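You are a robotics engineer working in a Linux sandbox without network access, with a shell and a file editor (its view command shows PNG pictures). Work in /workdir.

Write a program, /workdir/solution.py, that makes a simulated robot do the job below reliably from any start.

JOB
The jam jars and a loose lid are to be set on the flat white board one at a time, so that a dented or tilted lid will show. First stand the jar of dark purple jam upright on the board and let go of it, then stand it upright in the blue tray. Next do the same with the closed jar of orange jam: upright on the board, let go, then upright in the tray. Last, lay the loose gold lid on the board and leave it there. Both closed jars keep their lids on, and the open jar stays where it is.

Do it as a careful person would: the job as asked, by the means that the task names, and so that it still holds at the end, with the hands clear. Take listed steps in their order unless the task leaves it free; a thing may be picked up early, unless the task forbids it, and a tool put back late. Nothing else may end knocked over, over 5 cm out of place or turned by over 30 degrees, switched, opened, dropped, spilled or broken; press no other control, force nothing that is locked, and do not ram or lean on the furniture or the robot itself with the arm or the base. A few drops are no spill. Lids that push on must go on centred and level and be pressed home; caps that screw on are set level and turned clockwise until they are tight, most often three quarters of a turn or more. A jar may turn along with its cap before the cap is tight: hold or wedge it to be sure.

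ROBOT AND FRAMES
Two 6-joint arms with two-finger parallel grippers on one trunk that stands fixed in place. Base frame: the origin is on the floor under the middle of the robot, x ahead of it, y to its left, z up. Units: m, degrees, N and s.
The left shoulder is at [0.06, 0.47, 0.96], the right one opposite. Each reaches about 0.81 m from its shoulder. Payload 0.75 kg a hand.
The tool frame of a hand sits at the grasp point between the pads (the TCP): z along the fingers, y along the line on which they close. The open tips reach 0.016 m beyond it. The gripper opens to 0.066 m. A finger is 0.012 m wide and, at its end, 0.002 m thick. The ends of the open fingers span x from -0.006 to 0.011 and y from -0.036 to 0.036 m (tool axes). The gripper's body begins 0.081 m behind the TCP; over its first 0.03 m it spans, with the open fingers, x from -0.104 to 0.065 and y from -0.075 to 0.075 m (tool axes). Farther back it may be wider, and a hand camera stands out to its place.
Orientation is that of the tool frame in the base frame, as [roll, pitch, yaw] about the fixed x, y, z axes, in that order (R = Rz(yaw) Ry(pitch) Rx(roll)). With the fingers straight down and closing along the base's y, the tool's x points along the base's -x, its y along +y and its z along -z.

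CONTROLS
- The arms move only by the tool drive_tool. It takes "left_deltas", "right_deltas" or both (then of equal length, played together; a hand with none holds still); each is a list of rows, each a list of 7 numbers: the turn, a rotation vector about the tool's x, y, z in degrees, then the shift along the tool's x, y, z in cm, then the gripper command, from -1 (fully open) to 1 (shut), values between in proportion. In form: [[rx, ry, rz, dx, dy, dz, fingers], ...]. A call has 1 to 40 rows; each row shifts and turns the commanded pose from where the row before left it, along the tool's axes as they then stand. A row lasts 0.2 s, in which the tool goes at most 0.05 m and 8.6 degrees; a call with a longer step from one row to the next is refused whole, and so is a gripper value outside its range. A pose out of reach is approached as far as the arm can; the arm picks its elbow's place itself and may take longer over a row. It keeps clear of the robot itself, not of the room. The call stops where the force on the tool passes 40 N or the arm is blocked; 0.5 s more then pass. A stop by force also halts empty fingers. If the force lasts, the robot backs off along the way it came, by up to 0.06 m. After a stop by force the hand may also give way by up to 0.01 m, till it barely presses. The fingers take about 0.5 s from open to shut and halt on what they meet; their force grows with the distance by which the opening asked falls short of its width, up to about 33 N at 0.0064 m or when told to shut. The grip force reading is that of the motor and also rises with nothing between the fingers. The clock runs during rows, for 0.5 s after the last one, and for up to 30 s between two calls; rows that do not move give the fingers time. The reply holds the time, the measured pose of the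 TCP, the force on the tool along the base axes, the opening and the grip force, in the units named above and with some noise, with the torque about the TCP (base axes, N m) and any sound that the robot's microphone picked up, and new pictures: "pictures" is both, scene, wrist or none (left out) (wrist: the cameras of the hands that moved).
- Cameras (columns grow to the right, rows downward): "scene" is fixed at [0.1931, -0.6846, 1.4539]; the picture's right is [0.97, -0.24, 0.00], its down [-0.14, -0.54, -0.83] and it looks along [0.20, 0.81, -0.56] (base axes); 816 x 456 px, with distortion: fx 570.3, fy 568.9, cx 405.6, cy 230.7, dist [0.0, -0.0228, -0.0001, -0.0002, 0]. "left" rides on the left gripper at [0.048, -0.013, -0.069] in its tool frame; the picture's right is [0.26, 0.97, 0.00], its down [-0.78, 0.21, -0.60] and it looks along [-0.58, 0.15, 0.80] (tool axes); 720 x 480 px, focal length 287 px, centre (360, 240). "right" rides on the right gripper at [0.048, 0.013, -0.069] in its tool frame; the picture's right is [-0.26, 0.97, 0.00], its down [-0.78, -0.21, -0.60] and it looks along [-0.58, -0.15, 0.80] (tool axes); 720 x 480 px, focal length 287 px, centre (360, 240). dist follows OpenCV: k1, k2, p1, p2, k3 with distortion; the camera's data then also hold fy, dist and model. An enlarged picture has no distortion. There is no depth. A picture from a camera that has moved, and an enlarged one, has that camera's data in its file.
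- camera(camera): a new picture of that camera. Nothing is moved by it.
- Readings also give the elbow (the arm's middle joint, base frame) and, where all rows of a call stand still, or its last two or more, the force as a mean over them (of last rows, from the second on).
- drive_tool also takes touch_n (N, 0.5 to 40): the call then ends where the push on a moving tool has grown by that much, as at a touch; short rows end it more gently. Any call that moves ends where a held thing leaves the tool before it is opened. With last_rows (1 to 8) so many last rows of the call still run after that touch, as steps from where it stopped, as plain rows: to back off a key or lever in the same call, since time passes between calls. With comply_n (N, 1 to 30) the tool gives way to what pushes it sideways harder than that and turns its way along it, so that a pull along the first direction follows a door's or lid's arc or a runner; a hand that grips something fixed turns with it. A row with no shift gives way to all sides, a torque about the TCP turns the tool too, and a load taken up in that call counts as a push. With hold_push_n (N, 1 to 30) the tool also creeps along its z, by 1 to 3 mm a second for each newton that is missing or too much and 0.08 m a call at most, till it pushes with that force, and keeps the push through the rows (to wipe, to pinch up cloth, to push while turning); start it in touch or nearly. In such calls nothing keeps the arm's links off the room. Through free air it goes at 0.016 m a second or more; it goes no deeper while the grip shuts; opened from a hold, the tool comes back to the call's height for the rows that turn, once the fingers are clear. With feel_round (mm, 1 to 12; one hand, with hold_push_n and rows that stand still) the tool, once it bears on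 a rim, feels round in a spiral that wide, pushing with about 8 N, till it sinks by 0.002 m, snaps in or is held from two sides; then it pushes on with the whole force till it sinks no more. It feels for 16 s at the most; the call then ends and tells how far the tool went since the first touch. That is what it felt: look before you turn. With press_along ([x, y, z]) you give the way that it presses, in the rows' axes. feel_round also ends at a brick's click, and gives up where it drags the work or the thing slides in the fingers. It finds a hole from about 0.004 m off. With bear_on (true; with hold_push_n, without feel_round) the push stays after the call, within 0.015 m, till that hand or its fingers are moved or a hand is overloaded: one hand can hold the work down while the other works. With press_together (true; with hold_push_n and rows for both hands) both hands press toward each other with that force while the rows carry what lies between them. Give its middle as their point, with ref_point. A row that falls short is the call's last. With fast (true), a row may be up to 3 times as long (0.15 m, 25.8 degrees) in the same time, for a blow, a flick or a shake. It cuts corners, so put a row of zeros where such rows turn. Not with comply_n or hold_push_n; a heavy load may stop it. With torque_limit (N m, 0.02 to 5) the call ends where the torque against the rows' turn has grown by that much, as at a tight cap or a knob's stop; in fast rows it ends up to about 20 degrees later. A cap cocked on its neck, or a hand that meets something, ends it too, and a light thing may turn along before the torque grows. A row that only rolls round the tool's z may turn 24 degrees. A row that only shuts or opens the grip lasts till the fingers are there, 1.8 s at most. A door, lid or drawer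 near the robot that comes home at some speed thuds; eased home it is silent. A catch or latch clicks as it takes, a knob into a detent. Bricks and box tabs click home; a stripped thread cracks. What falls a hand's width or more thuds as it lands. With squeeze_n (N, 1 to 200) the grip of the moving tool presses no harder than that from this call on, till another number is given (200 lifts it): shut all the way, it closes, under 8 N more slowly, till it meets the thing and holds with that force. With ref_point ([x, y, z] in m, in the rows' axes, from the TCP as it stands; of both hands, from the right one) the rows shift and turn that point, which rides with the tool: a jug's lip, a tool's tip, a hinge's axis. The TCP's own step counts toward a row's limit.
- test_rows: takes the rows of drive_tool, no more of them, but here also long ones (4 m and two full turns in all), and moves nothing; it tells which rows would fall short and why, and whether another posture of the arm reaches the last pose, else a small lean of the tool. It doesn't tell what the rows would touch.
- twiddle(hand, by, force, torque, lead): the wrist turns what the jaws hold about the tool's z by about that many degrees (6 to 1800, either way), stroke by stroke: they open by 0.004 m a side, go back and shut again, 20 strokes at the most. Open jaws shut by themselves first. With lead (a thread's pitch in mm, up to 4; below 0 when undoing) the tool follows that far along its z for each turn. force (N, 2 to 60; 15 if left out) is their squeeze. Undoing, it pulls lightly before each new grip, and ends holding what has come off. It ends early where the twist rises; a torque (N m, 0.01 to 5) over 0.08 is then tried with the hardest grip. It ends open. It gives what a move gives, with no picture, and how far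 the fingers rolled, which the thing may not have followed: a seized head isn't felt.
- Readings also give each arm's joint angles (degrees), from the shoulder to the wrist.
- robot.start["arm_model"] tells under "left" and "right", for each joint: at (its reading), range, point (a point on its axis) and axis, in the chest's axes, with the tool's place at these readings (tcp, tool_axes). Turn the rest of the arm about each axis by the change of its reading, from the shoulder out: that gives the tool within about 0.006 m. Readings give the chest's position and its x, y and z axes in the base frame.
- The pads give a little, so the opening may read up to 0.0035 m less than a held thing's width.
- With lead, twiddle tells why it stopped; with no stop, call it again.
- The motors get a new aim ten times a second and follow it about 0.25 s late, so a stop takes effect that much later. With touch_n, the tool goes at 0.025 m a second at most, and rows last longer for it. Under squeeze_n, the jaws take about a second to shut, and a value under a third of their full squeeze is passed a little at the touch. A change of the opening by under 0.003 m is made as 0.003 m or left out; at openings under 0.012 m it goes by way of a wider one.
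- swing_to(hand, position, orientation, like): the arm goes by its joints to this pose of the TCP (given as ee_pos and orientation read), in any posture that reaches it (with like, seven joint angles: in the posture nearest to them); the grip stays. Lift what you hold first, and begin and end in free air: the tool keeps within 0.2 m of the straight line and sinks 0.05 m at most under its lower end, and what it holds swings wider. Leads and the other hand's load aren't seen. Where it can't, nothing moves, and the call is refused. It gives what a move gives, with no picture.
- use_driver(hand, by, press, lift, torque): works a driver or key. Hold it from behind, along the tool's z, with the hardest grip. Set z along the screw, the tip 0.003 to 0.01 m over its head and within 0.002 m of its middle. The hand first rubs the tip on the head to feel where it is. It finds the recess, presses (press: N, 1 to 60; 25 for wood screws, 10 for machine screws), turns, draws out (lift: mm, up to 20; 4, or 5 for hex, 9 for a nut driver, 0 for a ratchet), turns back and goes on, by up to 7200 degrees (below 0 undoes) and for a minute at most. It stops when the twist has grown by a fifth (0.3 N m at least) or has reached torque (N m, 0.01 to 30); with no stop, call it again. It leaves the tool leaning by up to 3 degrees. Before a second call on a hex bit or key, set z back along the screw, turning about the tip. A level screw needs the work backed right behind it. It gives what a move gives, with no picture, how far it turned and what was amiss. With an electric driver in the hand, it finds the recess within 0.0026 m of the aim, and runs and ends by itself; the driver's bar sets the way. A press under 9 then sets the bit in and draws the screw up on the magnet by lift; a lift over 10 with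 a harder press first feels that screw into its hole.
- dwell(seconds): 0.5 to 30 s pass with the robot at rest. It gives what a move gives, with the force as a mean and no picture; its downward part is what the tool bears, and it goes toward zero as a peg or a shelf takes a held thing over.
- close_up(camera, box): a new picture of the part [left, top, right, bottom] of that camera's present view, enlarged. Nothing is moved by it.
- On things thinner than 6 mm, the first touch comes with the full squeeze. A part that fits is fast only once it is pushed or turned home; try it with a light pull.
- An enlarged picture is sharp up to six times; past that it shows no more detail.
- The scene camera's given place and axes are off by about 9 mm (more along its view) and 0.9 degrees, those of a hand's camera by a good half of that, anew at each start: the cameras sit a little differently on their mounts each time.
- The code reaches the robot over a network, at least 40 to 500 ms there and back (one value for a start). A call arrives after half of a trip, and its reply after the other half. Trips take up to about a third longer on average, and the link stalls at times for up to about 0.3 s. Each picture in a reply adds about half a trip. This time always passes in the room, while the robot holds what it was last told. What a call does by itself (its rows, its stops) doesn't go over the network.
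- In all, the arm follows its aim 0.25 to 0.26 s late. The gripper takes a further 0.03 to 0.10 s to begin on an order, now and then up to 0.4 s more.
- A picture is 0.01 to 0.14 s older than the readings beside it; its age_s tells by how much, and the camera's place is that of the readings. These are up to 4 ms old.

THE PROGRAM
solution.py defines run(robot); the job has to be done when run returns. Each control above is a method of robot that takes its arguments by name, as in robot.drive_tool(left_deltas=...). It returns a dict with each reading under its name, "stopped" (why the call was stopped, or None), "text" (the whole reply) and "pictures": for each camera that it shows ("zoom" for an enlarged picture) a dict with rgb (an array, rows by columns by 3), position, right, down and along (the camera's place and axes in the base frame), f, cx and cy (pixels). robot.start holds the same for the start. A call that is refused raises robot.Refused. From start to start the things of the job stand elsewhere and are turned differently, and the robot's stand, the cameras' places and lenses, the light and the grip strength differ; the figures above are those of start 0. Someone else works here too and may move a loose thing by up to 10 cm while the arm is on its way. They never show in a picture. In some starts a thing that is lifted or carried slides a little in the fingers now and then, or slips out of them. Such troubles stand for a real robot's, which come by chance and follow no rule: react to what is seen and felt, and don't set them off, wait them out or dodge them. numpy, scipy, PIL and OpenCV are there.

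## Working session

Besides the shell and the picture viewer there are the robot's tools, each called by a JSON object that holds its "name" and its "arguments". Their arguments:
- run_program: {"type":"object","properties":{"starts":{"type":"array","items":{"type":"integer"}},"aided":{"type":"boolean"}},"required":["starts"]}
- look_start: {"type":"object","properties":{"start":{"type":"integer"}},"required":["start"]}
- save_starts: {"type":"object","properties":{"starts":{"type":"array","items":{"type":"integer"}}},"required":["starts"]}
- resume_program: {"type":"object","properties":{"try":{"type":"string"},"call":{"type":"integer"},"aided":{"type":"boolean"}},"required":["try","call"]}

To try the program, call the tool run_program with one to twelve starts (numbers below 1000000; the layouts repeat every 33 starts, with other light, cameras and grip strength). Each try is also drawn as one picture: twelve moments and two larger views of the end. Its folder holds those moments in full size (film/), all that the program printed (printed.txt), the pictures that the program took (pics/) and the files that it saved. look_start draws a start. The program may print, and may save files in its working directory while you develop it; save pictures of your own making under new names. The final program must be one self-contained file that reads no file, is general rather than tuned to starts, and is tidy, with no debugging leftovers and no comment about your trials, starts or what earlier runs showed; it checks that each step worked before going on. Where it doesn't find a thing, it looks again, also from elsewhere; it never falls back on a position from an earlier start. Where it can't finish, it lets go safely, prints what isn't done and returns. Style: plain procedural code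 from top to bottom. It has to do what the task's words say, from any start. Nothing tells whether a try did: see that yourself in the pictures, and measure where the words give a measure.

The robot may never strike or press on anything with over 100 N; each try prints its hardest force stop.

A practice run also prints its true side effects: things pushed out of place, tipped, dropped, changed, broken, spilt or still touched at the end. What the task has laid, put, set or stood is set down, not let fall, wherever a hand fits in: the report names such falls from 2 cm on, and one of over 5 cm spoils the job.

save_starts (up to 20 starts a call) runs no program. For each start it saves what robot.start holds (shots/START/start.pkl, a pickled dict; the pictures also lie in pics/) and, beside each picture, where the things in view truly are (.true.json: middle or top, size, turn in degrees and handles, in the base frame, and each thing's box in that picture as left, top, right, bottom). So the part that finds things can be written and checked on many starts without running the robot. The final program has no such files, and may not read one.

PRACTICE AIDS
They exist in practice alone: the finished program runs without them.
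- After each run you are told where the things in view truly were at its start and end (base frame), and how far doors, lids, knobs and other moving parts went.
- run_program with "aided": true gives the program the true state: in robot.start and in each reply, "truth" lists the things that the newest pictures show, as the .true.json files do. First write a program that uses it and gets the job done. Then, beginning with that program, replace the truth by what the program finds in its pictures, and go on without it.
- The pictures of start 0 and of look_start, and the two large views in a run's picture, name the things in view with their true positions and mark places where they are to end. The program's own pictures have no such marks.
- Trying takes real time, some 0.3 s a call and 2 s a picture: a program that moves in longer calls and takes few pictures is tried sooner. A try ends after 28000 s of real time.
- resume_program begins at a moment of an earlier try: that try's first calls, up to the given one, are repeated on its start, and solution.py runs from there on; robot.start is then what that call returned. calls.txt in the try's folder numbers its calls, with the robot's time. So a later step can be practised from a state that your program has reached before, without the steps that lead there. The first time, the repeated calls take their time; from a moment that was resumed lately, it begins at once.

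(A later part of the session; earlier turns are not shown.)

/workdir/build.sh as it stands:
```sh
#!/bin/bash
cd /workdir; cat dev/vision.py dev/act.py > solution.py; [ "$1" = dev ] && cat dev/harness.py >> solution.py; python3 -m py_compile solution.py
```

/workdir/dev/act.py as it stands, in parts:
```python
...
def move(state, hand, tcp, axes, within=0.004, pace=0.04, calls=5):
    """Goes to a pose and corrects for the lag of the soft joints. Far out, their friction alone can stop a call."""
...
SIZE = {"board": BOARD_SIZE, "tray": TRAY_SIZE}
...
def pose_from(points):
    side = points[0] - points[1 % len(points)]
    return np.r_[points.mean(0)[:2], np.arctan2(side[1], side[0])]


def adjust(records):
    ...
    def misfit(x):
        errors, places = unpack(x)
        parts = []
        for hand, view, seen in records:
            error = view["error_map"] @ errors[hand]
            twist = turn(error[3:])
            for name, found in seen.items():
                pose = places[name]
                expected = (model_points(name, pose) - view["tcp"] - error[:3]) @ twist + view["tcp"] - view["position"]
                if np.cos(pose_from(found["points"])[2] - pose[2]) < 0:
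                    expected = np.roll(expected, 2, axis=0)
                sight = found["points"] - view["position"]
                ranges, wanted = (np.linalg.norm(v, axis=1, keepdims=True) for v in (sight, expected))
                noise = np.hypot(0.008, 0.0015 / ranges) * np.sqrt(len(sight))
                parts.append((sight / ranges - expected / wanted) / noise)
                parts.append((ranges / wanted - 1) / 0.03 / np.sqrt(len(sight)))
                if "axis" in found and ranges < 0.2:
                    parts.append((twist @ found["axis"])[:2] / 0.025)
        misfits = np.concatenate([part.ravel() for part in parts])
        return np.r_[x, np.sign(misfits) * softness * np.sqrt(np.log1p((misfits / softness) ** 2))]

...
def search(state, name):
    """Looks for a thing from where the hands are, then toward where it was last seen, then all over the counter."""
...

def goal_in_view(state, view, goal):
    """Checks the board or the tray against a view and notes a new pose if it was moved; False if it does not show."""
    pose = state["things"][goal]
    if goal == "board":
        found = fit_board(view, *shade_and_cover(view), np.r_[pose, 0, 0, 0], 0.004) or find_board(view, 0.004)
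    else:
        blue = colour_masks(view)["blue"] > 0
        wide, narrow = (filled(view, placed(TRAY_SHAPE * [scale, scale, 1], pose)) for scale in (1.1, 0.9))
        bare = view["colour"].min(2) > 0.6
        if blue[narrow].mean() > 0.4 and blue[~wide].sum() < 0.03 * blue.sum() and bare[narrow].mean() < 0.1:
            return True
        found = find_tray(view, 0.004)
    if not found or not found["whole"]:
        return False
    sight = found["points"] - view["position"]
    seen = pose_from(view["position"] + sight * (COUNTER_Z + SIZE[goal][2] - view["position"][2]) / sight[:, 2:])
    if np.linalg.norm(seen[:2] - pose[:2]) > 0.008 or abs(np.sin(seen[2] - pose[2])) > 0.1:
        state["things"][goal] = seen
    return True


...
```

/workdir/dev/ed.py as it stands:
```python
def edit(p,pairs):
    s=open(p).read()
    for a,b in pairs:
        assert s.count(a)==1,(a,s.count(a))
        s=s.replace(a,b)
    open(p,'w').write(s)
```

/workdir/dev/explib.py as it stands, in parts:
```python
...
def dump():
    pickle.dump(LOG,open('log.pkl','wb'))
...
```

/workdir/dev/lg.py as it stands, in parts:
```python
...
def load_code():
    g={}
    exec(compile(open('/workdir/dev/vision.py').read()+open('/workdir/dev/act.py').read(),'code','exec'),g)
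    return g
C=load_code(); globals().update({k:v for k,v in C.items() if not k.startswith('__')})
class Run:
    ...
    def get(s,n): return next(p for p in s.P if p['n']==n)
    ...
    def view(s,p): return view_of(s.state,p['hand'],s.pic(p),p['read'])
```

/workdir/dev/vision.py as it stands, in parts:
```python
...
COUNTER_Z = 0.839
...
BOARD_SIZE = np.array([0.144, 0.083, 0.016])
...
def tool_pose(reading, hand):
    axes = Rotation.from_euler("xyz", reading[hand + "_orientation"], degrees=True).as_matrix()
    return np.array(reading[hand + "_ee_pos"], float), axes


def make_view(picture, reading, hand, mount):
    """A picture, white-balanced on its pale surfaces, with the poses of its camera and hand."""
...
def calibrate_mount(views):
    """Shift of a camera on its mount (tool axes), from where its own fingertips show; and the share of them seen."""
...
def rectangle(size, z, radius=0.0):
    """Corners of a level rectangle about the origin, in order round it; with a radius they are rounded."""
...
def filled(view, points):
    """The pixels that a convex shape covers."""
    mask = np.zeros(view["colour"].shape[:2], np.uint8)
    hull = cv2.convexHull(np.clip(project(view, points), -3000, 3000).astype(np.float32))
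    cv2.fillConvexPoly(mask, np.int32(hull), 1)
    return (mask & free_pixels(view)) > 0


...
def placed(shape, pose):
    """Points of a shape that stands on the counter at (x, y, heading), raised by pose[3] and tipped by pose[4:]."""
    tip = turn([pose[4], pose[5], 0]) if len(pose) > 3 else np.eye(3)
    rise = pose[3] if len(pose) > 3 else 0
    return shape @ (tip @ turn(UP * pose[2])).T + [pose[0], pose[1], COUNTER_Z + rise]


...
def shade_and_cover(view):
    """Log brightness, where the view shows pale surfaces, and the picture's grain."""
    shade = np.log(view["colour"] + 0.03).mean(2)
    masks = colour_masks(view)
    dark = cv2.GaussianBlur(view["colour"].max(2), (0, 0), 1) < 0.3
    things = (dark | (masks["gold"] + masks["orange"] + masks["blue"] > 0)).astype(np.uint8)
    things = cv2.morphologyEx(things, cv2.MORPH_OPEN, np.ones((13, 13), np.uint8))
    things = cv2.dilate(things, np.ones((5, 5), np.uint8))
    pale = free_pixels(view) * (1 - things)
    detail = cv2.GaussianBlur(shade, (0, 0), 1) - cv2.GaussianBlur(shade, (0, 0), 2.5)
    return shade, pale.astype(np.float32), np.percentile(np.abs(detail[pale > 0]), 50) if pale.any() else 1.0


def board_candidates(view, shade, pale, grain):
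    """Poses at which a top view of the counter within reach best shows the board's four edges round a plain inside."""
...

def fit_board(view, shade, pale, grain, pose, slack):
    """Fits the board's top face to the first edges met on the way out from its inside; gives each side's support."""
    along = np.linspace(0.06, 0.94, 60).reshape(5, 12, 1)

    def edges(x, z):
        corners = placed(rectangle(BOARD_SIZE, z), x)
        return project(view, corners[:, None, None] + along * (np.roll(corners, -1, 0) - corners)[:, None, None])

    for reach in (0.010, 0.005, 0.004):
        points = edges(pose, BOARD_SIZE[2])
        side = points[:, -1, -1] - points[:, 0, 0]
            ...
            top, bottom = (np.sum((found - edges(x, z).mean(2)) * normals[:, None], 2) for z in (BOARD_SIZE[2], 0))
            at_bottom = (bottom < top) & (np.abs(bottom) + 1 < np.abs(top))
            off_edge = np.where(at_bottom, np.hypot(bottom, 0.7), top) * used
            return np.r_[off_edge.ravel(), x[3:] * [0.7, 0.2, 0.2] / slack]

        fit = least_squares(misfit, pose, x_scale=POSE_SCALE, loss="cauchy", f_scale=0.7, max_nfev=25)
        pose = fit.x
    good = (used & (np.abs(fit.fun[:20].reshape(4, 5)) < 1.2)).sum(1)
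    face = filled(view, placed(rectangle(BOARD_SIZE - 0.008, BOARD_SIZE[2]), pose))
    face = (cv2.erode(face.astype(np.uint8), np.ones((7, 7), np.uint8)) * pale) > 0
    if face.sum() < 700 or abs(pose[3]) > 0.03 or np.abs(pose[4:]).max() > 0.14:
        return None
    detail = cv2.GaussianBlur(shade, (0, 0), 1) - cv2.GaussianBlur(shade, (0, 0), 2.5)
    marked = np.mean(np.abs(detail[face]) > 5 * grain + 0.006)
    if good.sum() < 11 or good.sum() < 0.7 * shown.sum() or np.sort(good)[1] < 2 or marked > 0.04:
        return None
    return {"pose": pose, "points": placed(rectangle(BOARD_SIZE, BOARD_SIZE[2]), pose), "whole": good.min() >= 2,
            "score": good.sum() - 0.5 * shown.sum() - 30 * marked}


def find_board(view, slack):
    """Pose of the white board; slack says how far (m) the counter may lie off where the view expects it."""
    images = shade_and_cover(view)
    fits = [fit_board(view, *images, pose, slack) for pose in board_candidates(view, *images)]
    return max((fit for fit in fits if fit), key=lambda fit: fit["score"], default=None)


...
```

View /workdir/m.png

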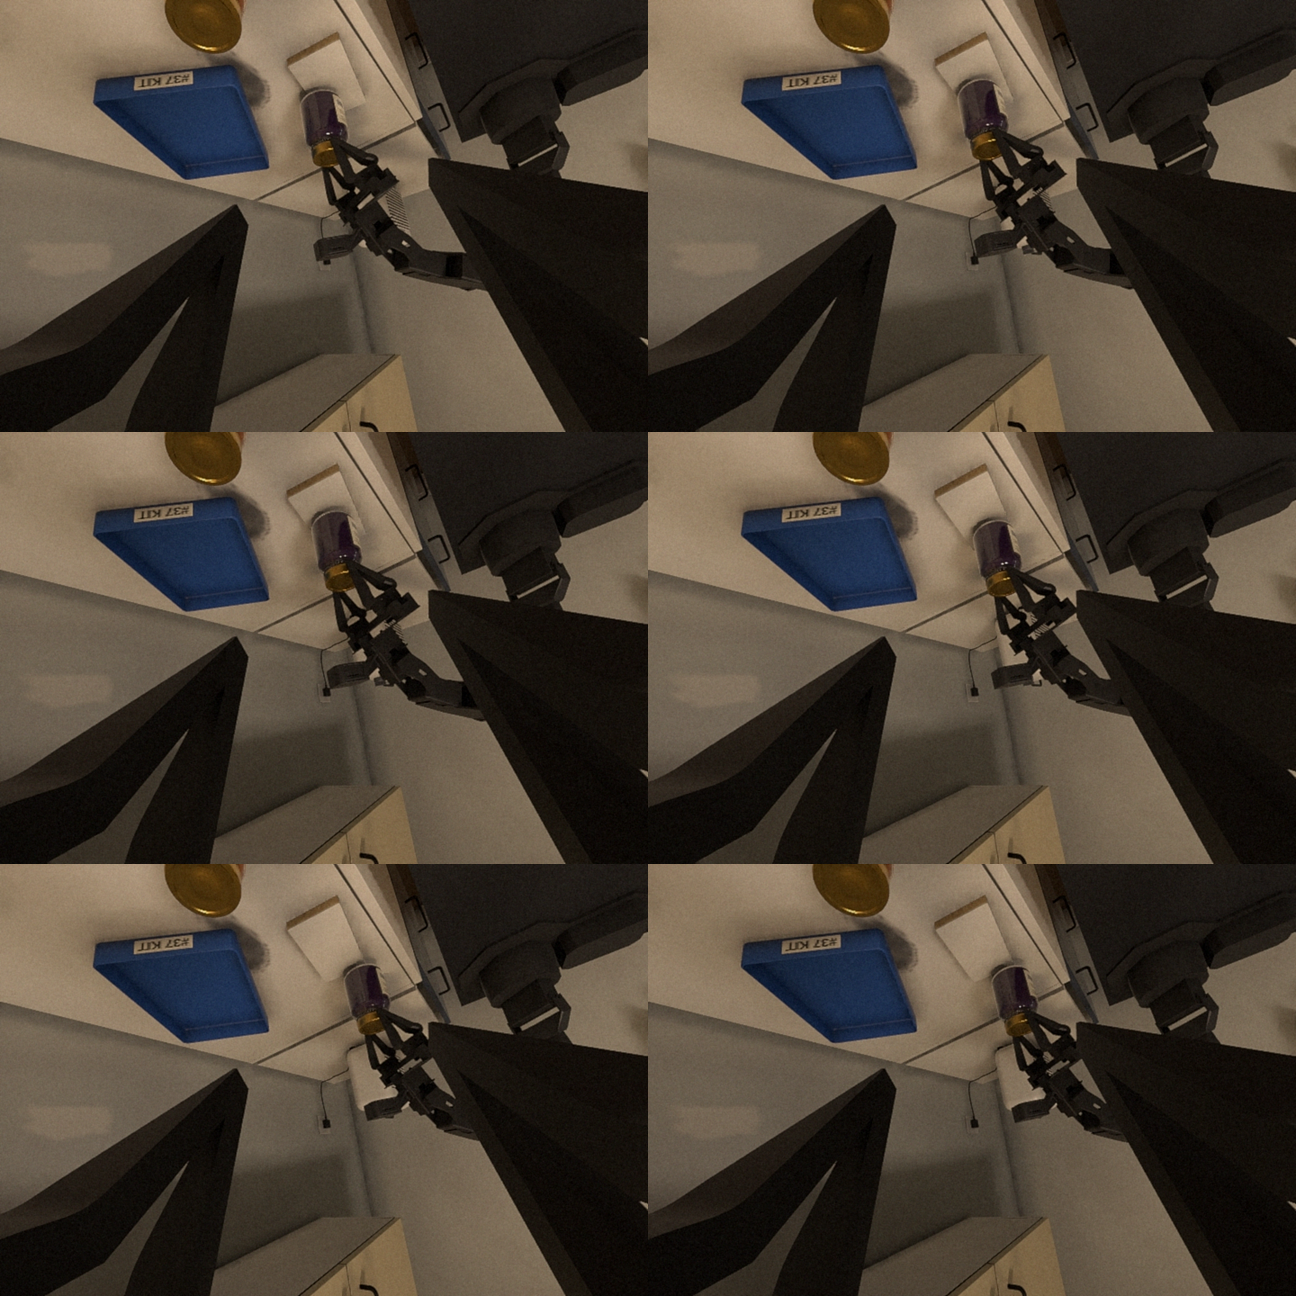

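```bash
cd /workdir; cat > dev/rawrun.py <<'E'
# views from a run without harness: pose from the picture's json only
import sys; sys.path.insert(0,'/workdir/dev')
from lg import *
import json
_st=pickle.load(open('/workdir/shots/0/start.pkl','rb'))
def _rel(h):
    p=_st['pictures'][h]; tcp,tool=tool_pose(_st,h); A=np.array([p['right'],p['down'],p['along']])
    return tool.T@(np.array(p['position'])-tcp), A@tool
def rawpic(run,n,h):
    f=f'/workdir/runs/{run}/pics/{n:03d}_{h}'; j=json.load(open(f+'.json')); j['rgb']=np.array(Image.open(f+'.png').convert('RGB'))
    off,AT=_rel(h); A=np.array([j['right'],j['down'],j['along']]); u,_,vt=np.linalg.svd(A.T@AT); tool=u@vt
    read={h+'_ee_pos':np.array(j['position'])-tool@off,h+'_orientation':Rotation.from_matrix(tool).as_euler('xyz',degrees=True),h+'_finger_gap':0.066}
    return j,read
def rawview(run,n,h,mount=np.zeros(3)): return make_view(*rawpic(run,n,h),h,mount)
E
cat > /tmp/a.py <<'E'
import sys; sys.path.insert(0,'/workdir/dev')
from rawrun import *
run='014_start25'
mount,_=calibrate_mount([rawview(run,n,'right') for n in (0,15,19,22)]); print(mount,_)
ims=[]
for n in (75,119,124,129,134,139,143,158,231,259,334):
    v=rawview(run,n,'right',mount); im=shade_and_cover(v)
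    c=board_candidates(v,*im)
    fits=[fit_board(v,*im,p,0.01) for p in c]
    print(n,[(p[:3].round(3).tolist(), f and (f['pose'].round(3).tolist(),f['whole'],round(f['score'],1))) for p,f in zip(c,fits)])
E
python3 /tmp/a.py
```

```text
[ 0.00288946 -0.00306268  0.00836035] 1.0
75 [([0.319, 0.132, 1.309], ([0.333, 0.153, 1.326, -0.023, -0.003, 0.003], np.True_, np.float64(6.0))), ([0.317, 0.127, 1.571], ([0.322, 0.143, 1.408, -0.008, 0.019, 0.096], np.True_, np.float64(7.0))), ([0.316, 0.013, 0.0], None)]
119 [([0.318, 0.131, 1.309], None), ([0.32, 0.131, 1.518], ([0.327, 0.147, 1.382, -0.017, -0.017, 0.053], np.True_, np.float64(5.0))), ([0.324, 0.13, 1.1], ([0.332, 0.157, 1.298, -0.024, 0.037, -0.015], np.True_, np.float64(6.0)))]
124 [([0.315, 0.132, 1.309], None), ([0.29, 0.282, 1.466], None), ([0.294, 0.277, 1.676], None)]
129 [([0.298, 0.282, 1.676], None), ([0.291, 0.272, 1.309], ([0.292, 0.274, 1.399, -0.002, 0.011, -0.027], np.False_, np.float64(3.7))), ([0.299, 0.285, 1.466], ([0.297, 0.279, 1.529, -0.003, -0.021, 0.014], np.True_, np.float64(3.6)))]
134 [([0.296, 0.285, 1.676], None), ([0.294, 0.28, 1.466], ([0.292, 0.279, 1.523, 0.0, -0.06, 0.011], np.False_, np.float64(3.8))), ([0.306, 0.009, 2.932], None)]
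139 [([0.285, 0.279, 1.466], None), ([0.284, 0.106, 2.932], None), ([0.316, 0.122, 1.309], None)]
143 [([0.318, 0.128, 1.361], None), ([0.319, 0.128, 1.152], ([0.331, 0.15, 1.318, -0.021, -0.02, 0.006], np.True_, np.float64(6.5))), ([0.317, 0.121, 1.571], ([0.33, 0.145, 1.38, -0.028, -0.063, -0.011], np.True_, np.float64(4.8)))]
158 [([0.295, 0.28, 1.518], ([0.296, 0.272, 1.506, 0.002, -0.038, 0.002], np.True_, np.float64(4.8))), ([0.287, 0.279, 1.728], ([0.297, 0.311, 1.665, -0.024, 0.01, 0.102], np.True_, np.float64(4.0))), ([0.315, 0.01, 3.089], None)]
231 [([0.296, 0.281, 1.466], ([0.297, 0.278, 1.509, 0.001, -0.078, 0.001], np.True_, np.float64(4.8))), ([0.291, 0.278, 1.728], ([0.3, 0.318, 1.578, -0.026, -0.023, 0.027], np.True_, np.float64(4.0))), ([0.315, 0.011, 3.089], None)]
259 [([0.296, 0.28, 1.466], ([0.297, 0.296, 1.473, -0.013, -0.017, 0.006], np.True_, np.float64(5.0))), ([0.296, 0.279, 1.676], ([0.295, 0.276, 1.524, 0.004, -0.094, 0.013], np.True_, np.float64(5.9))), ([0.315, 0.011, 3.089], None)]
334 [([0.299, 0.28, 1.571], ([0.297, 0.276, 1.516, 0.0, -0.042, 0.003], np.True_, np.float64(3.6))), ([0.303, 0.279, 1.78], None), ([0.293, 0.28, 1.361], None)]
```

```bash
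cd /workdir; for r in runs/01[0-3]_*; do echo -n "$(basename $r):$(ls $r/pics 2>/dev/null | wc -l) "; done; echo; df -h /workdir | tail -1; cat > /tmp/films.py <<'E'
import sys
from PIL import Image, ImageDraw
runs=sys.argv[1:]
W=Image.new('RGB',(1280,590*len(runs)))
for k,r in enumerate(runs):
    im=Image.open(f'/workdir/runs/{r}/film.png').convert('RGB').crop((0,0,1280,590)); ImageDraw.Draw(im).text((120,2),r,fill=(255,255,0)); W.paste(im,(0,590*k))
W.save('/workdir/m.png')
E
python3 /tmp/films.py 014_start28 014_start21
```

```text
010_start12:278 010_start16:324 010_start17:526 010_start18:488 010_start19:272 010_start35:134 010_start4:280 010_start5:260 011_start16:234 011_start17:226 011_start18:282 011_start33:224 011_start34:216 011_start35:238 011_start36:236 011_start37:242 011_start39:226 011_start40:242 011_start44:234 011_start47:286 012_start35:230 012_start38:240 012_start41:280 012_start42:254 012_start43:240 012_start45:246 012_start46:252 012_start48:228 012_start51:230 012_start52:230 012_start68:258 012_start84:292 013_start42:330 013_start66:222 013_start67:226 013_start69:232 013_start70:242 013_start71:230 013_start72:244 013_start73:234 013_start74:222 013_start76:272 013_start77:222 013_start83:252 
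/dev/vda        252G  6.0G   76G   8% /
```

View /workdir/m.png

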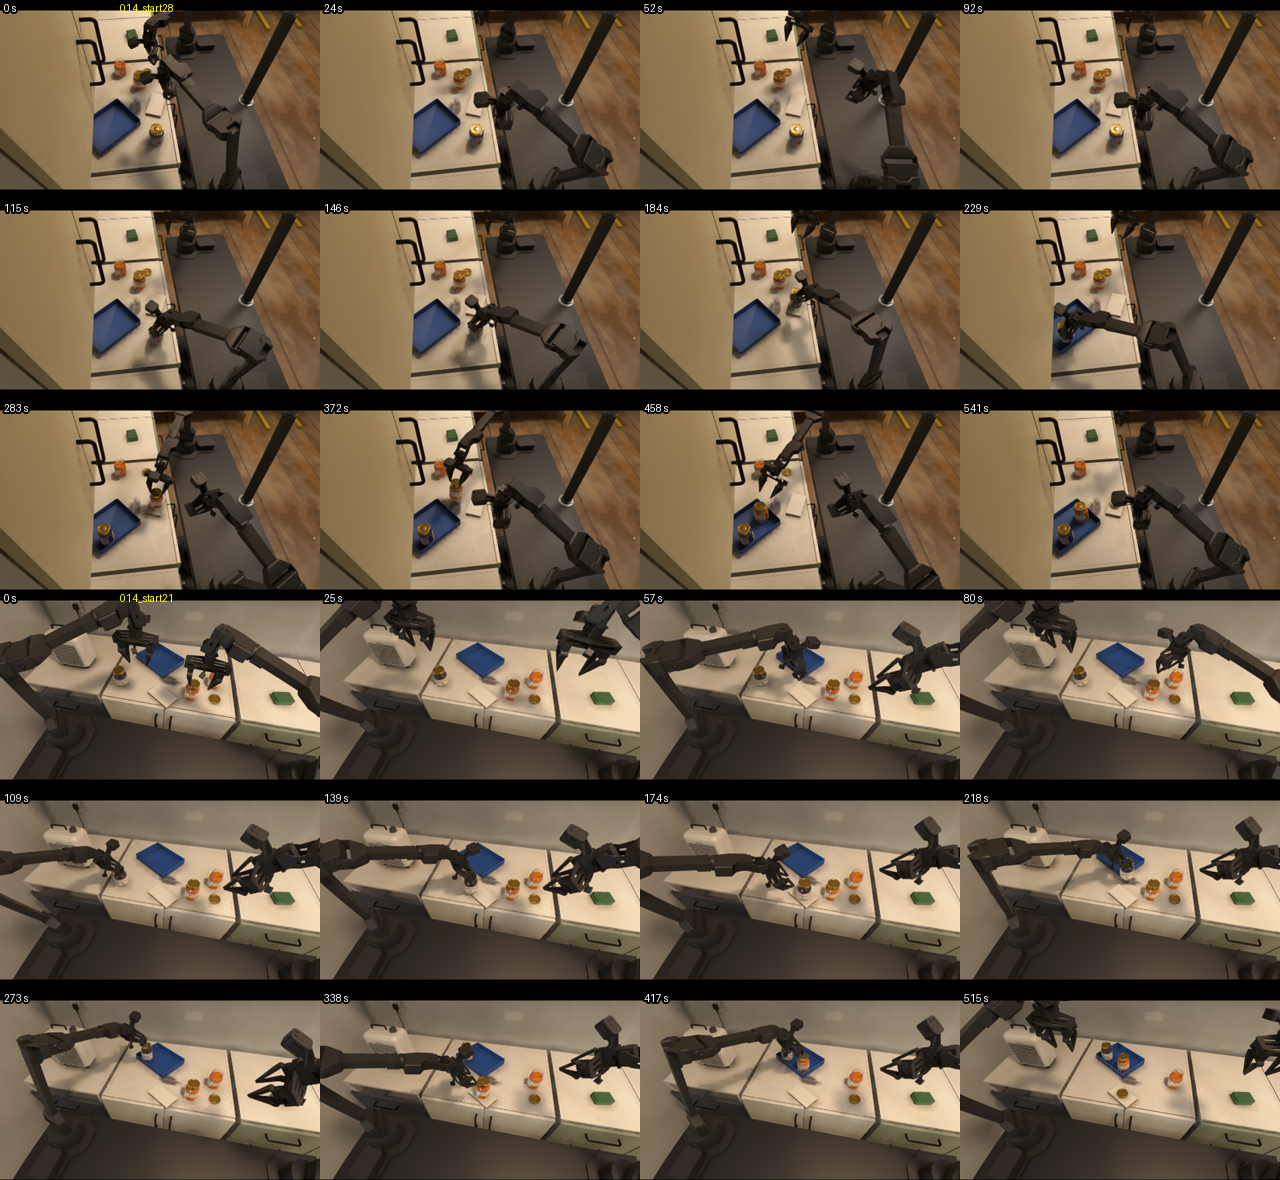

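```bash
cd /workdir; grep -h -B1 goal_in_view runs/013_start66/trace.txt | head -12; grep -h "things {" runs/013_start66/trace.txt | head -2; python3 - <<'E'
import re,glob
for f in sorted(glob.glob('/workdir/runs/01[123]_*/trace.txt')):
    L=open(f).read().split('\n'); b=[re.search(r'board:\[[^\]]*\]',l).group(0) for l in L if 'things {' in l and 'board:' in l]
    t=[re.search(r'tray:\[[^\]]*\]',l).group(0) for l in L if 'things {' in l and 'tray:' in l]
    g=[l for l in L if 'goal_in_view' in l and 'board' in l]
    print(f.split('/')[-2],len(g),sum('False' in l for l in g),list(dict.fromkeys(b))[1:] and list(dict.fromkeys(b)),len(set(t)),sum('carry_to' in l and '-> None' in l for l in L))
E
```

```text
92.7       #59 camera right
92.7    goal_in_view (, <view>, board) -> True
--
116.1       #80 camera right
116.1    goal_in_view (, <view>, board) -> True
--
121.2       #84 camera right
121.2    goal_in_view (, <view>, board) -> False
--
125.4       #88 camera right
125.4    goal_in_view (, <view>, board) -> False
--
82.1    things {board:[0.3855, 0.0509, 1.5519], loose:[0.3941, -0.22, 0.8465], orange:[0.4867, -0.133, 0.939], purple:[0.3241, 0.2237, 0.939], tray:[0.5813, 0.0968, 2.7711], open:[0.5604, -0.2569, 0.939]}
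111.8    things {board:[0.3855, 0.0509, 1.5519], loose:[0.3941, -0.22, 0.8465], orange:[0.4867, -0.133, 0.939], purple:[0.3237, 0.223, 0.939], tray:[0.5813, 0.0968, 2.7711], open:[0.5604, -0.2569, 0.939]}
011_start16 19 7 [] 1 0
011_start17 18 7 [] 1 0
011_start18 22 6 [] 1 0
011_start33 19 6 [] 1 0
011_start34 19 6 [] 1 0
011_start35 19 6 [] 1 0
011_start36 19 6 [] 1 0
011_start37 20 10 [] 1 0
011_start39 21 9 [] 1 0
011_start40 21 8 [] 1 0
011_start44 19 10 [] 1 0
011_start47 21 9 [] 1 0
012_start35 19 5 [] 1 0
012_start38 16 5 [] 1 0
012_start41 19 6 [] 1 0
012_start42 10 2 [] 1 0
012_start43 20 5 [] 1 0
012_start45 18 10 [] 1 0
012_start46 18 7 [] 1 0
012_start48 20 10 [] 1 0
012_start51 21 6 [] 1 0
012_start52 20 7 [] 1 0
012_start68 19 5 [] 1 0
012_start84 30 10 ['board:[0.3859, 0.1071, 2.4199]', 'board:[0.3886, 0.1071, 2.4176]', 'board:[0.3809, 0.1108, 2.4037]'] 1 3
013_start42 22 6 [] 1 0
013_start66 19 7 [] 1 0
013_start67 20 6 [] 1 0
013_start69 19 6 [] 1 0
013_start70 21 9 ['board:[0.3468, 0.142, 1.7042]', 'board:[0.3746, 0.1182, 0.0657]', 'board:[0.3464, 0.1423, 1.7078]'] 1 1
013_start71 16 5 [] 1 0
013_start72 22 7 [] 1 0
013_start73 20 6 [] 1 0
013_start74 19 6 [] 1 0
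013_start76 20 5 [] 1 0
013_start77 18 8 [] 1 0
013_start83 19 6 [] 1 0
```

```bash
cd /workdir; cat > dev/watchset.py <<'E'
# watcher pictures of the board from logged runs: (run, n, prior pose)
import sys; sys.path.insert(0,'/workdir/dev')
from lg import *
import re
def cases(pattern='01[123]_*',goal='board'):
    for f in sorted(glob.glob(f'/workdir/runs/{pattern}/trace.txt')):
        run=f.split('/')[-2]; L=open(f).read().split('\n'); R=Run(run); prior=None
        for k,l in enumerate(L):
            if prior is None and 'things {' in l: prior=np.array(eval(re.search(goal+r':(\[[^\]]*\])',l).group(1)))
            if 'camera' in l and '#' in l: n=int(re.search(r'#(\d+)',l).group(1))
            if 'goal_in_view' in l and goal in l: yield R,run,n,prior
E
cat > /tmp/b.py <<'E'
import sys; sys.path.insert(0,'/workdir/dev')
from watchset import *
import inspect
src=open('/workdir/dev/vision.py').read(); a=src.index('def fit_board'); b=src.index('def find_board')
s=src[a:b].replace('def fit_board','def fit_raw')
s=s[:s.index('    if face.sum() < 700')]+'''    detail = cv2.GaussianBlur(shade, (0, 0), 1) - cv2.GaussianBlur(shade, (0, 0), 2.5)
    marked = np.mean(np.abs(detail[face]) > 5 * grain + 0.006) if face.any() else 1
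    return dict(pose=pose,good=good,shown=shown.sum(1),face=face.sum(),marked=marked)
'''
exec(s,C); fit_raw=C['fit_raw']
rng=np.random.default_rng(0); out=[]; part=int(sys.argv[1])
def lev(v,pose):
    sight=placed(rectangle(BOARD_SIZE,BOARD_SIZE[2]),pose)-v['position']
    return pose_from(v['position']+sight*(COUNTER_Z+BOARD_SIZE[2]-v['position'][2])/sight[:,2:])
for k,(R,run,n,prior) in enumerate(cases()):
    if k%2!=part: continue
    v=R.view(R.get(n)); im=shade_and_cover(v)
    e=dict(run=run,n=n,prior=prior,cam=v['position'])
    def F(p):
        r=fit_raw(v,*im,np.r_[p[:3],0,0,0],0.004); r['start']=p[:3]; r['seen']=lev(v,r['pose']); return r
    e['own']=F(prior); e['moved']=[]
    for d in (0.015,0.025,0.04,0.06,0.08,0.1):
        a=rng.uniform(0,6.283); e['moved'].append(F(prior+[d*np.cos(a),d*np.sin(a),rng.choice([0,rng.uniform(-.4,.4)])]))
    e['cands']=[F(p) for p in board_candidates(v,*im)]
    out.append(e)
pickle.dump(out,open(f'/tmp/watch{part}.pkl','wb'))
E
(OMP_NUM_THREADS=1 python3 /tmp/b.py 0 & OMP_NUM_THREADS=1 python3 /tmp/b.py 1; wait) 2>&1 | tail -5; ls -la /tmp/watch*.pkl
```

```text
-rw-r--r-- 1 agent agent 1315792 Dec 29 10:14 /tmp/watch0.pkl
-rw-r--r-- 1 agent agent 1314690 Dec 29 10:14 /tmp/watch1.pkl
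```

```bash
cd /workdir; cat > /tmp/c.py <<'E'
import pickle,numpy as np,collections
D=sum((pickle.load(open(f'/tmp/watch{k}.pkl','rb')) for k in (0,1)),[]); print(len(D))
def dev(a,b): return np.linalg.norm(a[:2]-b[:2]),abs(np.sin(a[2]-b[2]))
def strict(r):
    p,g=r['pose'],r['good']
    return not(r['face']<700 or abs(p[3])>.03 or abs(p[4:]).max()>.14 or g.sum()<11 or g.sum()<.7*r['shown'].sum() or np.sort(g)[1]<2 or r['marked']>.04)
def whole(r): return strict(r) and r['good'].min()>=2
def score(r): return r['good'].sum()-.5*r['shown'].sum()-30*r['marked']
print('own whole',np.mean([whole(e['own']) for e in D]),'strict',np.mean([strict(e['own']) for e in D]))
print('own good hist (not strict)',sorted(collections.Counter(int(e['own']['good'].sum()) for e in D if not strict(e['own'])).items()))
print('own dev pct',np.percentile([dev(e['own']['seen'],e['prior'])[0]*1000 for e in D if whole(e['own'])],[50,90,99,100]).round(1))
print('own dev pct all',np.percentile([dev(e['own']['seen'],e['prior'])[0]*1000 for e in D],[50,90,99,100]).round(1))
def there(r,n,sh=0):
    g=r['good']; d=dev(r['seen'],r['start'])
    return g.sum()>=n and g.sum()>=sh*r['shown'].sum() and max(g[0],g[2])>=2 and max(g[1],g[3])>=2 and d[0]<.008 and d[1]<.1
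for n,sh in ((5,0),(7,0),(9,0),(7,.6),(9,.6),(7,.7),(11,0)):
    print(n,sh,'own',np.mean([there(e['own'],n,sh) for e in D]).round(3),'moved',[np.mean([there(e['moved'][k],n,sh) for e in D]).round(3) for k in range(6)])
T=[];Fs=[]
for e in D:
    for r in e['cands']+e['moved']:
        if whole(r):
            d=dev(r['seen'],e['prior'])
            (T if d[0]<.012 and d[1]<.15 else Fs).append((score(r),e['run'],e['n'],round(d[0]*1000),round(d[1],2),r['good'].tolist(),r['shown'].tolist(),strict(e['own']),there(e['own'],7,.6),int(e['own']['shown'].sum()),any(r is c for c in e['cands'])))
print('true',len(T),np.percentile([t[0] for t in T],[1,10,25,50,90]).round(1))
print('false',len(Fs))
for f in sorted(Fs,reverse=True)[:40]: print(round(f[0],1),*f[1:])
E
python3 /tmp/c.py
```

```text
702
own whole 0.5170940170940171 strict 0.5242165242165242
own good hist (not strict) [(0, 3), (4, 3), (5, 2), (6, 2), (7, 1), (8, 7), (9, 12), (10, 20), (11, 23), (12, 28), (13, 33), (14, 30), (15, 35), (16, 38), (17, 36), (18, 28), (19, 22), (20, 11)]
own dev pct [1.5 2.6 4.  4.6]
own dev pct all [1.9000e+00 4.2000e+00 1.3200e+01 2.9846e+03]
5 0 own 0.966 moved [np.float64(0.269), np.float64(0.209), np.float64(0.161), np.float64(0.098), np.float64(0.105), np.float64(0.12)]
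7 0 own 0.966 moved [np.float64(0.266), np.float64(0.188), np.float64(0.127), np.float64(0.066), np.float64(0.071), np.float64(0.075)]
9 0 own 0.957 moved [np.float64(0.252), np.float64(0.151), np.float64(0.085), np.float64(0.036), np.float64(0.048), np.float64(0.024)]
7 0.6 own 0.96 moved [np.float64(0.194), np.float64(0.071), np.float64(0.023), np.float64(0.016), np.float64(0.023), np.float64(0.016)]
9 0.6 own 0.953 moved [np.float64(0.192), np.float64(0.068), np.float64(0.02), np.float64(0.014), np.float64(0.017), np.float64(0.009)]
7 0.7 own 0.925 moved [np.float64(0.13), np.float64(0.024), np.float64(0.006), np.float64(0.009), np.float64(0.003), np.float64(0.006)]
11 0 own 0.919 moved [np.float64(0.195), np.float64(0.095), np.float64(0.037), np.float64(0.013), np.float64(0.019), np.float64(0.007)]
true 1365 [ 4.  5.  6.  8. 10.]
false 3
4.2 013_start83 373 4 0.21 [5, 4, 3, 3] [5, 5, 5, 5] False True 20 True
3.6 012_start84 105 177 0.74 [4, 2, 5, 3] [5, 5, 5, 5] False True 20 True
3.5 013_start70 92 37 1.0 [2, 4, 5, 3] [5, 5, 5, 5] False True 20 True
```

```bash
cd /workdir; PYTHONPATH=dev python3 - <<'E'
from ed import edit
edit('dev/vision.py',[('''    """Fits the board's top face to the first edges met on the way out from its inside; gives each side's support."""
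''','''    """Fits the board's top face to the first edges met on the way out; 'whole' if all four show round a plain face."""
'''),('''    face = filled(view, placed(rectangle(BOARD_SIZE - 0.008, BOARD_SIZE[2]), pose))
    face = (cv2.erode(face.astype(np.uint8), np.ones((7, 7), np.uint8)) * pale) > 0
    if face.sum() < 700 or abs(pose[3]) > 0.03 or np.abs(pose[4:]).max() > 0.14:
        return None
    detail = cv2.GaussianBlur(shade, (0, 0), 1) - cv2.GaussianBlur(shade, (0, 0), 2.5)
    marked = np.mean(np.abs(detail[face]) > 5 * grain + 0.006)
    if good.sum() < 11 or good.sum() < 0.7 * shown.sum() or np.sort(good)[1] < 2 or marked > 0.04:
        return None
    return {"pose": pose, "points": placed(rectangle(BOARD_SIZE, BOARD_SIZE[2]), pose), "whole": good.min() >= 2,
            "score": good.sum() - 0.5 * shown.sum() - 30 * marked}
''','''    if good.sum() < max(9, 0.6 * shown.sum()) or min(good[::2].max(), good[1::2].max()) < 2:
        return None
    if abs(pose[3]) > 0.03 or np.abs(pose[4:]).max() > 0.14:
        return None
    face = filled(view, placed(rectangle(BOARD_SIZE - 0.008, BOARD_SIZE[2]), pose))
    face = (cv2.erode(face.astype(np.uint8), np.ones((7, 7), np.uint8)) * pale) > 0
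    detail = cv2.GaussianBlur(shade, (0, 0), 1) - cv2.GaussianBlur(shade, (0, 0), 2.5)
    marked = np.mean(np.abs(detail[face]) > 5 * grain + 0.006) if face.sum() >= 700 else 1.0
    return {"pose": pose, "points": placed(rectangle(BOARD_SIZE, BOARD_SIZE[2]), pose),
            "whole": good.min() >= 2 and good.sum() >= max(11, 0.7 * shown.sum()) and marked <= 0.04,
            "score": good.sum() - 0.5 * shown.sum() - 30 * (marked if marked <= 0.04 else 1.0)}
''')])
edit('dev/act.py',[('''def goal_in_view(state, view, goal):
    """Checks the board or the tray against a view and notes a new pose if it was moved; False if it does not show."""
    pose = state["things"][goal]
    if goal == "board":
        found = fit_board(view, *shade_and_cover(view), np.r_[pose, 0, 0, 0], 0.004) or find_board(view, 0.004)
    else:
''','''def pose_on_counter(view, goal, found):
    """The pose of the board or the tray that a view shows, given that it stands on the counter."""
    sight = found["points"] - view["position"]
    return pose_from(view["position"] + sight * (COUNTER_Z + SIZE[goal][2] - view["position"][2]) / sight[:, 2:])


def same_pose(seen, known):
    return np.linalg.norm(seen[:2] - known[:2]) < 0.008 and abs(np.sin(seen[2] - known[2])) < 0.1


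def goal_in_view(state, view, goal):
    """Checks the board or the tray against a view and notes a new pose if it was moved; False if it does not show."""
    pose = state["things"][goal]
    if goal == "board":
        found = fit_board(view, *shade_and_cover(view), np.r_[pose, 0, 0, 0], 0.004)
        if found and same_pose(pose_on_counter(view, goal, found), pose):
            return True
        found = find_board(view, 0.004)
    else:
'''),('''    sight = found["points"] - view["position"]
    seen = pose_from(view["position"] + sight * (COUNTER_Z + SIZE[goal][2] - view["position"][2]) / sight[:, 2:])
    if np.linalg.norm(seen[:2] - pose[:2]) > 0.008 or abs(np.sin(seen[2] - pose[2])) > 0.1:
        state["things"][goal] = seen
    return True
''','''    seen = pose_on_counter(view, goal, found)
    if same_pose(seen, pose):
        return True
    # Seams and edges of the counter can look like the board, so a weak or far-off match is not taken for a move.
    if goal == "board" and found["score"] < (4.5 if np.linalg.norm(seen[:2] - pose[:2]) < 0.115 else 8):
        return False
    state["things"][goal] = seen
    return True
''')])
E
cat > dev/evalw.py <<'E'
import sys; sys.path.insert(0,'/workdir/dev')
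from watchset import *
import collections
rng=np.random.default_rng(1); part=int(sys.argv[1]); c=collections.Counter(); last=None
for k,(R,run,n,prior) in enumerate(cases(*sys.argv[2:])):
    if k%2!=part: continue
    v=R.view(R.get(n)); st={'things':{'board':prior}}
    r=goal_in_view(st,v,'board'); c['own',r,st['things']['board'] is not prior]+=1
    if st['things']['board'] is not prior: print('FALSE MOVE',run,n,st['things']['board'],prior)
    d=rng.uniform(.03,.1); a=rng.uniform(0,6.283); p=prior+[d*np.cos(a),d*np.sin(a),rng.uniform(-.3,.3)]; st={'things':{'board':p}}
    r=goal_in_view(st,v,'board'); q=st['things']['board']
    c['moved','missed' if r and q is p else 'unseen' if q is p else 'found' if np.linalg.norm(q[:2]-prior[:2])<.01 else 'WRONG']+=1
print(sorted(c.items()))
E
(OMP_NUM_THREADS=1 python3 dev/evalw.py 0 & OMP_NUM_THREADS=1 python3 dev/evalw.py 1; wait) 2>&1 | tail -20
```

```text
[(('moved', 'found'), 228), (('moved', 'missed'), 5), (('moved', 'unseen'), 118), (('own', False, False), 34), (('own', True, False), 317)]
[(('moved', 'found'), 224), (('moved', 'missed'), 3), (('moved', 'unseen'), 124), (('own', False, False), 33), (('own', True, False), 318)]
```

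```bash
cd /workdir; cat > /tmp/a.py <<'E'
import sys; sys.path.insert(0,'/workdir/dev')
from rawrun import *
run='014_start25'
mount,_=calibrate_mount([rawview(run,n,'right') for n in (0,15,19,22)])
v=rawview(run,75,'right',mount); prior=pose_on_counter(v,'board',find_board(v,0.01)); print(prior)
for n in (75,105,110,114,119,124,129,134,139,143,149,153,158,163,168,222,226,231,236,241,255,259,264,330,334):
    st={'things':{'board':prior}}; r=goal_in_view(st,rawview(run,n,'right',mount),'board'); print(n,r,'' if st['things']['board'] is prior else st['things']['board'].round(3),end='; ')
E
python3 /tmp/a.py; echo; ./build.sh; python3 dev/lint.py; awk 'length>120' solution.py; sed -n 1,200p dev/mock.py | grep -n "goal_in_view\|fit_board\|find_board"
```

```text
[0.31952239 0.13393166 1.40697487]
75 False ; 105 True ; 110 True ; 114 False ; 119 True [0.321 0.133 1.293]; 124 False ; 129 False ; 134 True ; 139 False ; 143 True [0.317 0.123 1.39 ]; 149 True ; 153 False ; 158 False ; 163 False ; 168 False ; 222 True ; 226 False ; 231 False ; 236 False ; 241 False ; 255 False ; 259 True ; 264 False ; 330 False ; 334 False ; 
unused top ['run']
undefined top d0
undefined top r0
undefined top d1
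undefined top r1
80:    def goal_in_view(state,v,goal):
88:    g.update(look=look,survey=survey,goal_in_view=goal_in_view,fit_lid=lambda *a:None,goldness=lambda *a:0,free_pixels=lambda *a:np.zeros(1),
```

```bash
cd /workdir; cp dev/act.py dev/act_015.py; cp dev/vision.py dev/vision_015.py; (timeout 500 python3 dev/mock.py 3 5:gboard 2>&1 | tail -6 & timeout 500 python3 dev/mock.py 7:gtray 9:mpurple 2>&1 | tail -6; wait); ./build.sh dev
```

```text
3  l put p>B0 l put p>T0 r put o>B-0 l put o>T-0 r put l>B-0 <Done.> | calls 241 maxq 85  4s
5 gboard l put p>B-0 l put p>T0 r put o>B0 r put o>T0 r put l>B0 <Done.> | calls 219 maxq 59  3s
7 gtray l put p>B0 l MOVED tray put p>T0 r put o>B0 l put o>T-0 l put l>B-0 <Done.> | calls 266 maxq 96  4s
9 mpurple MOVED purple <the purple lid is not where it was> l put p>B-0 l put p>T0 r put o>B0 l put o>T0 r put l>B0 <Done.> | calls 235 maxq 59  4s
```

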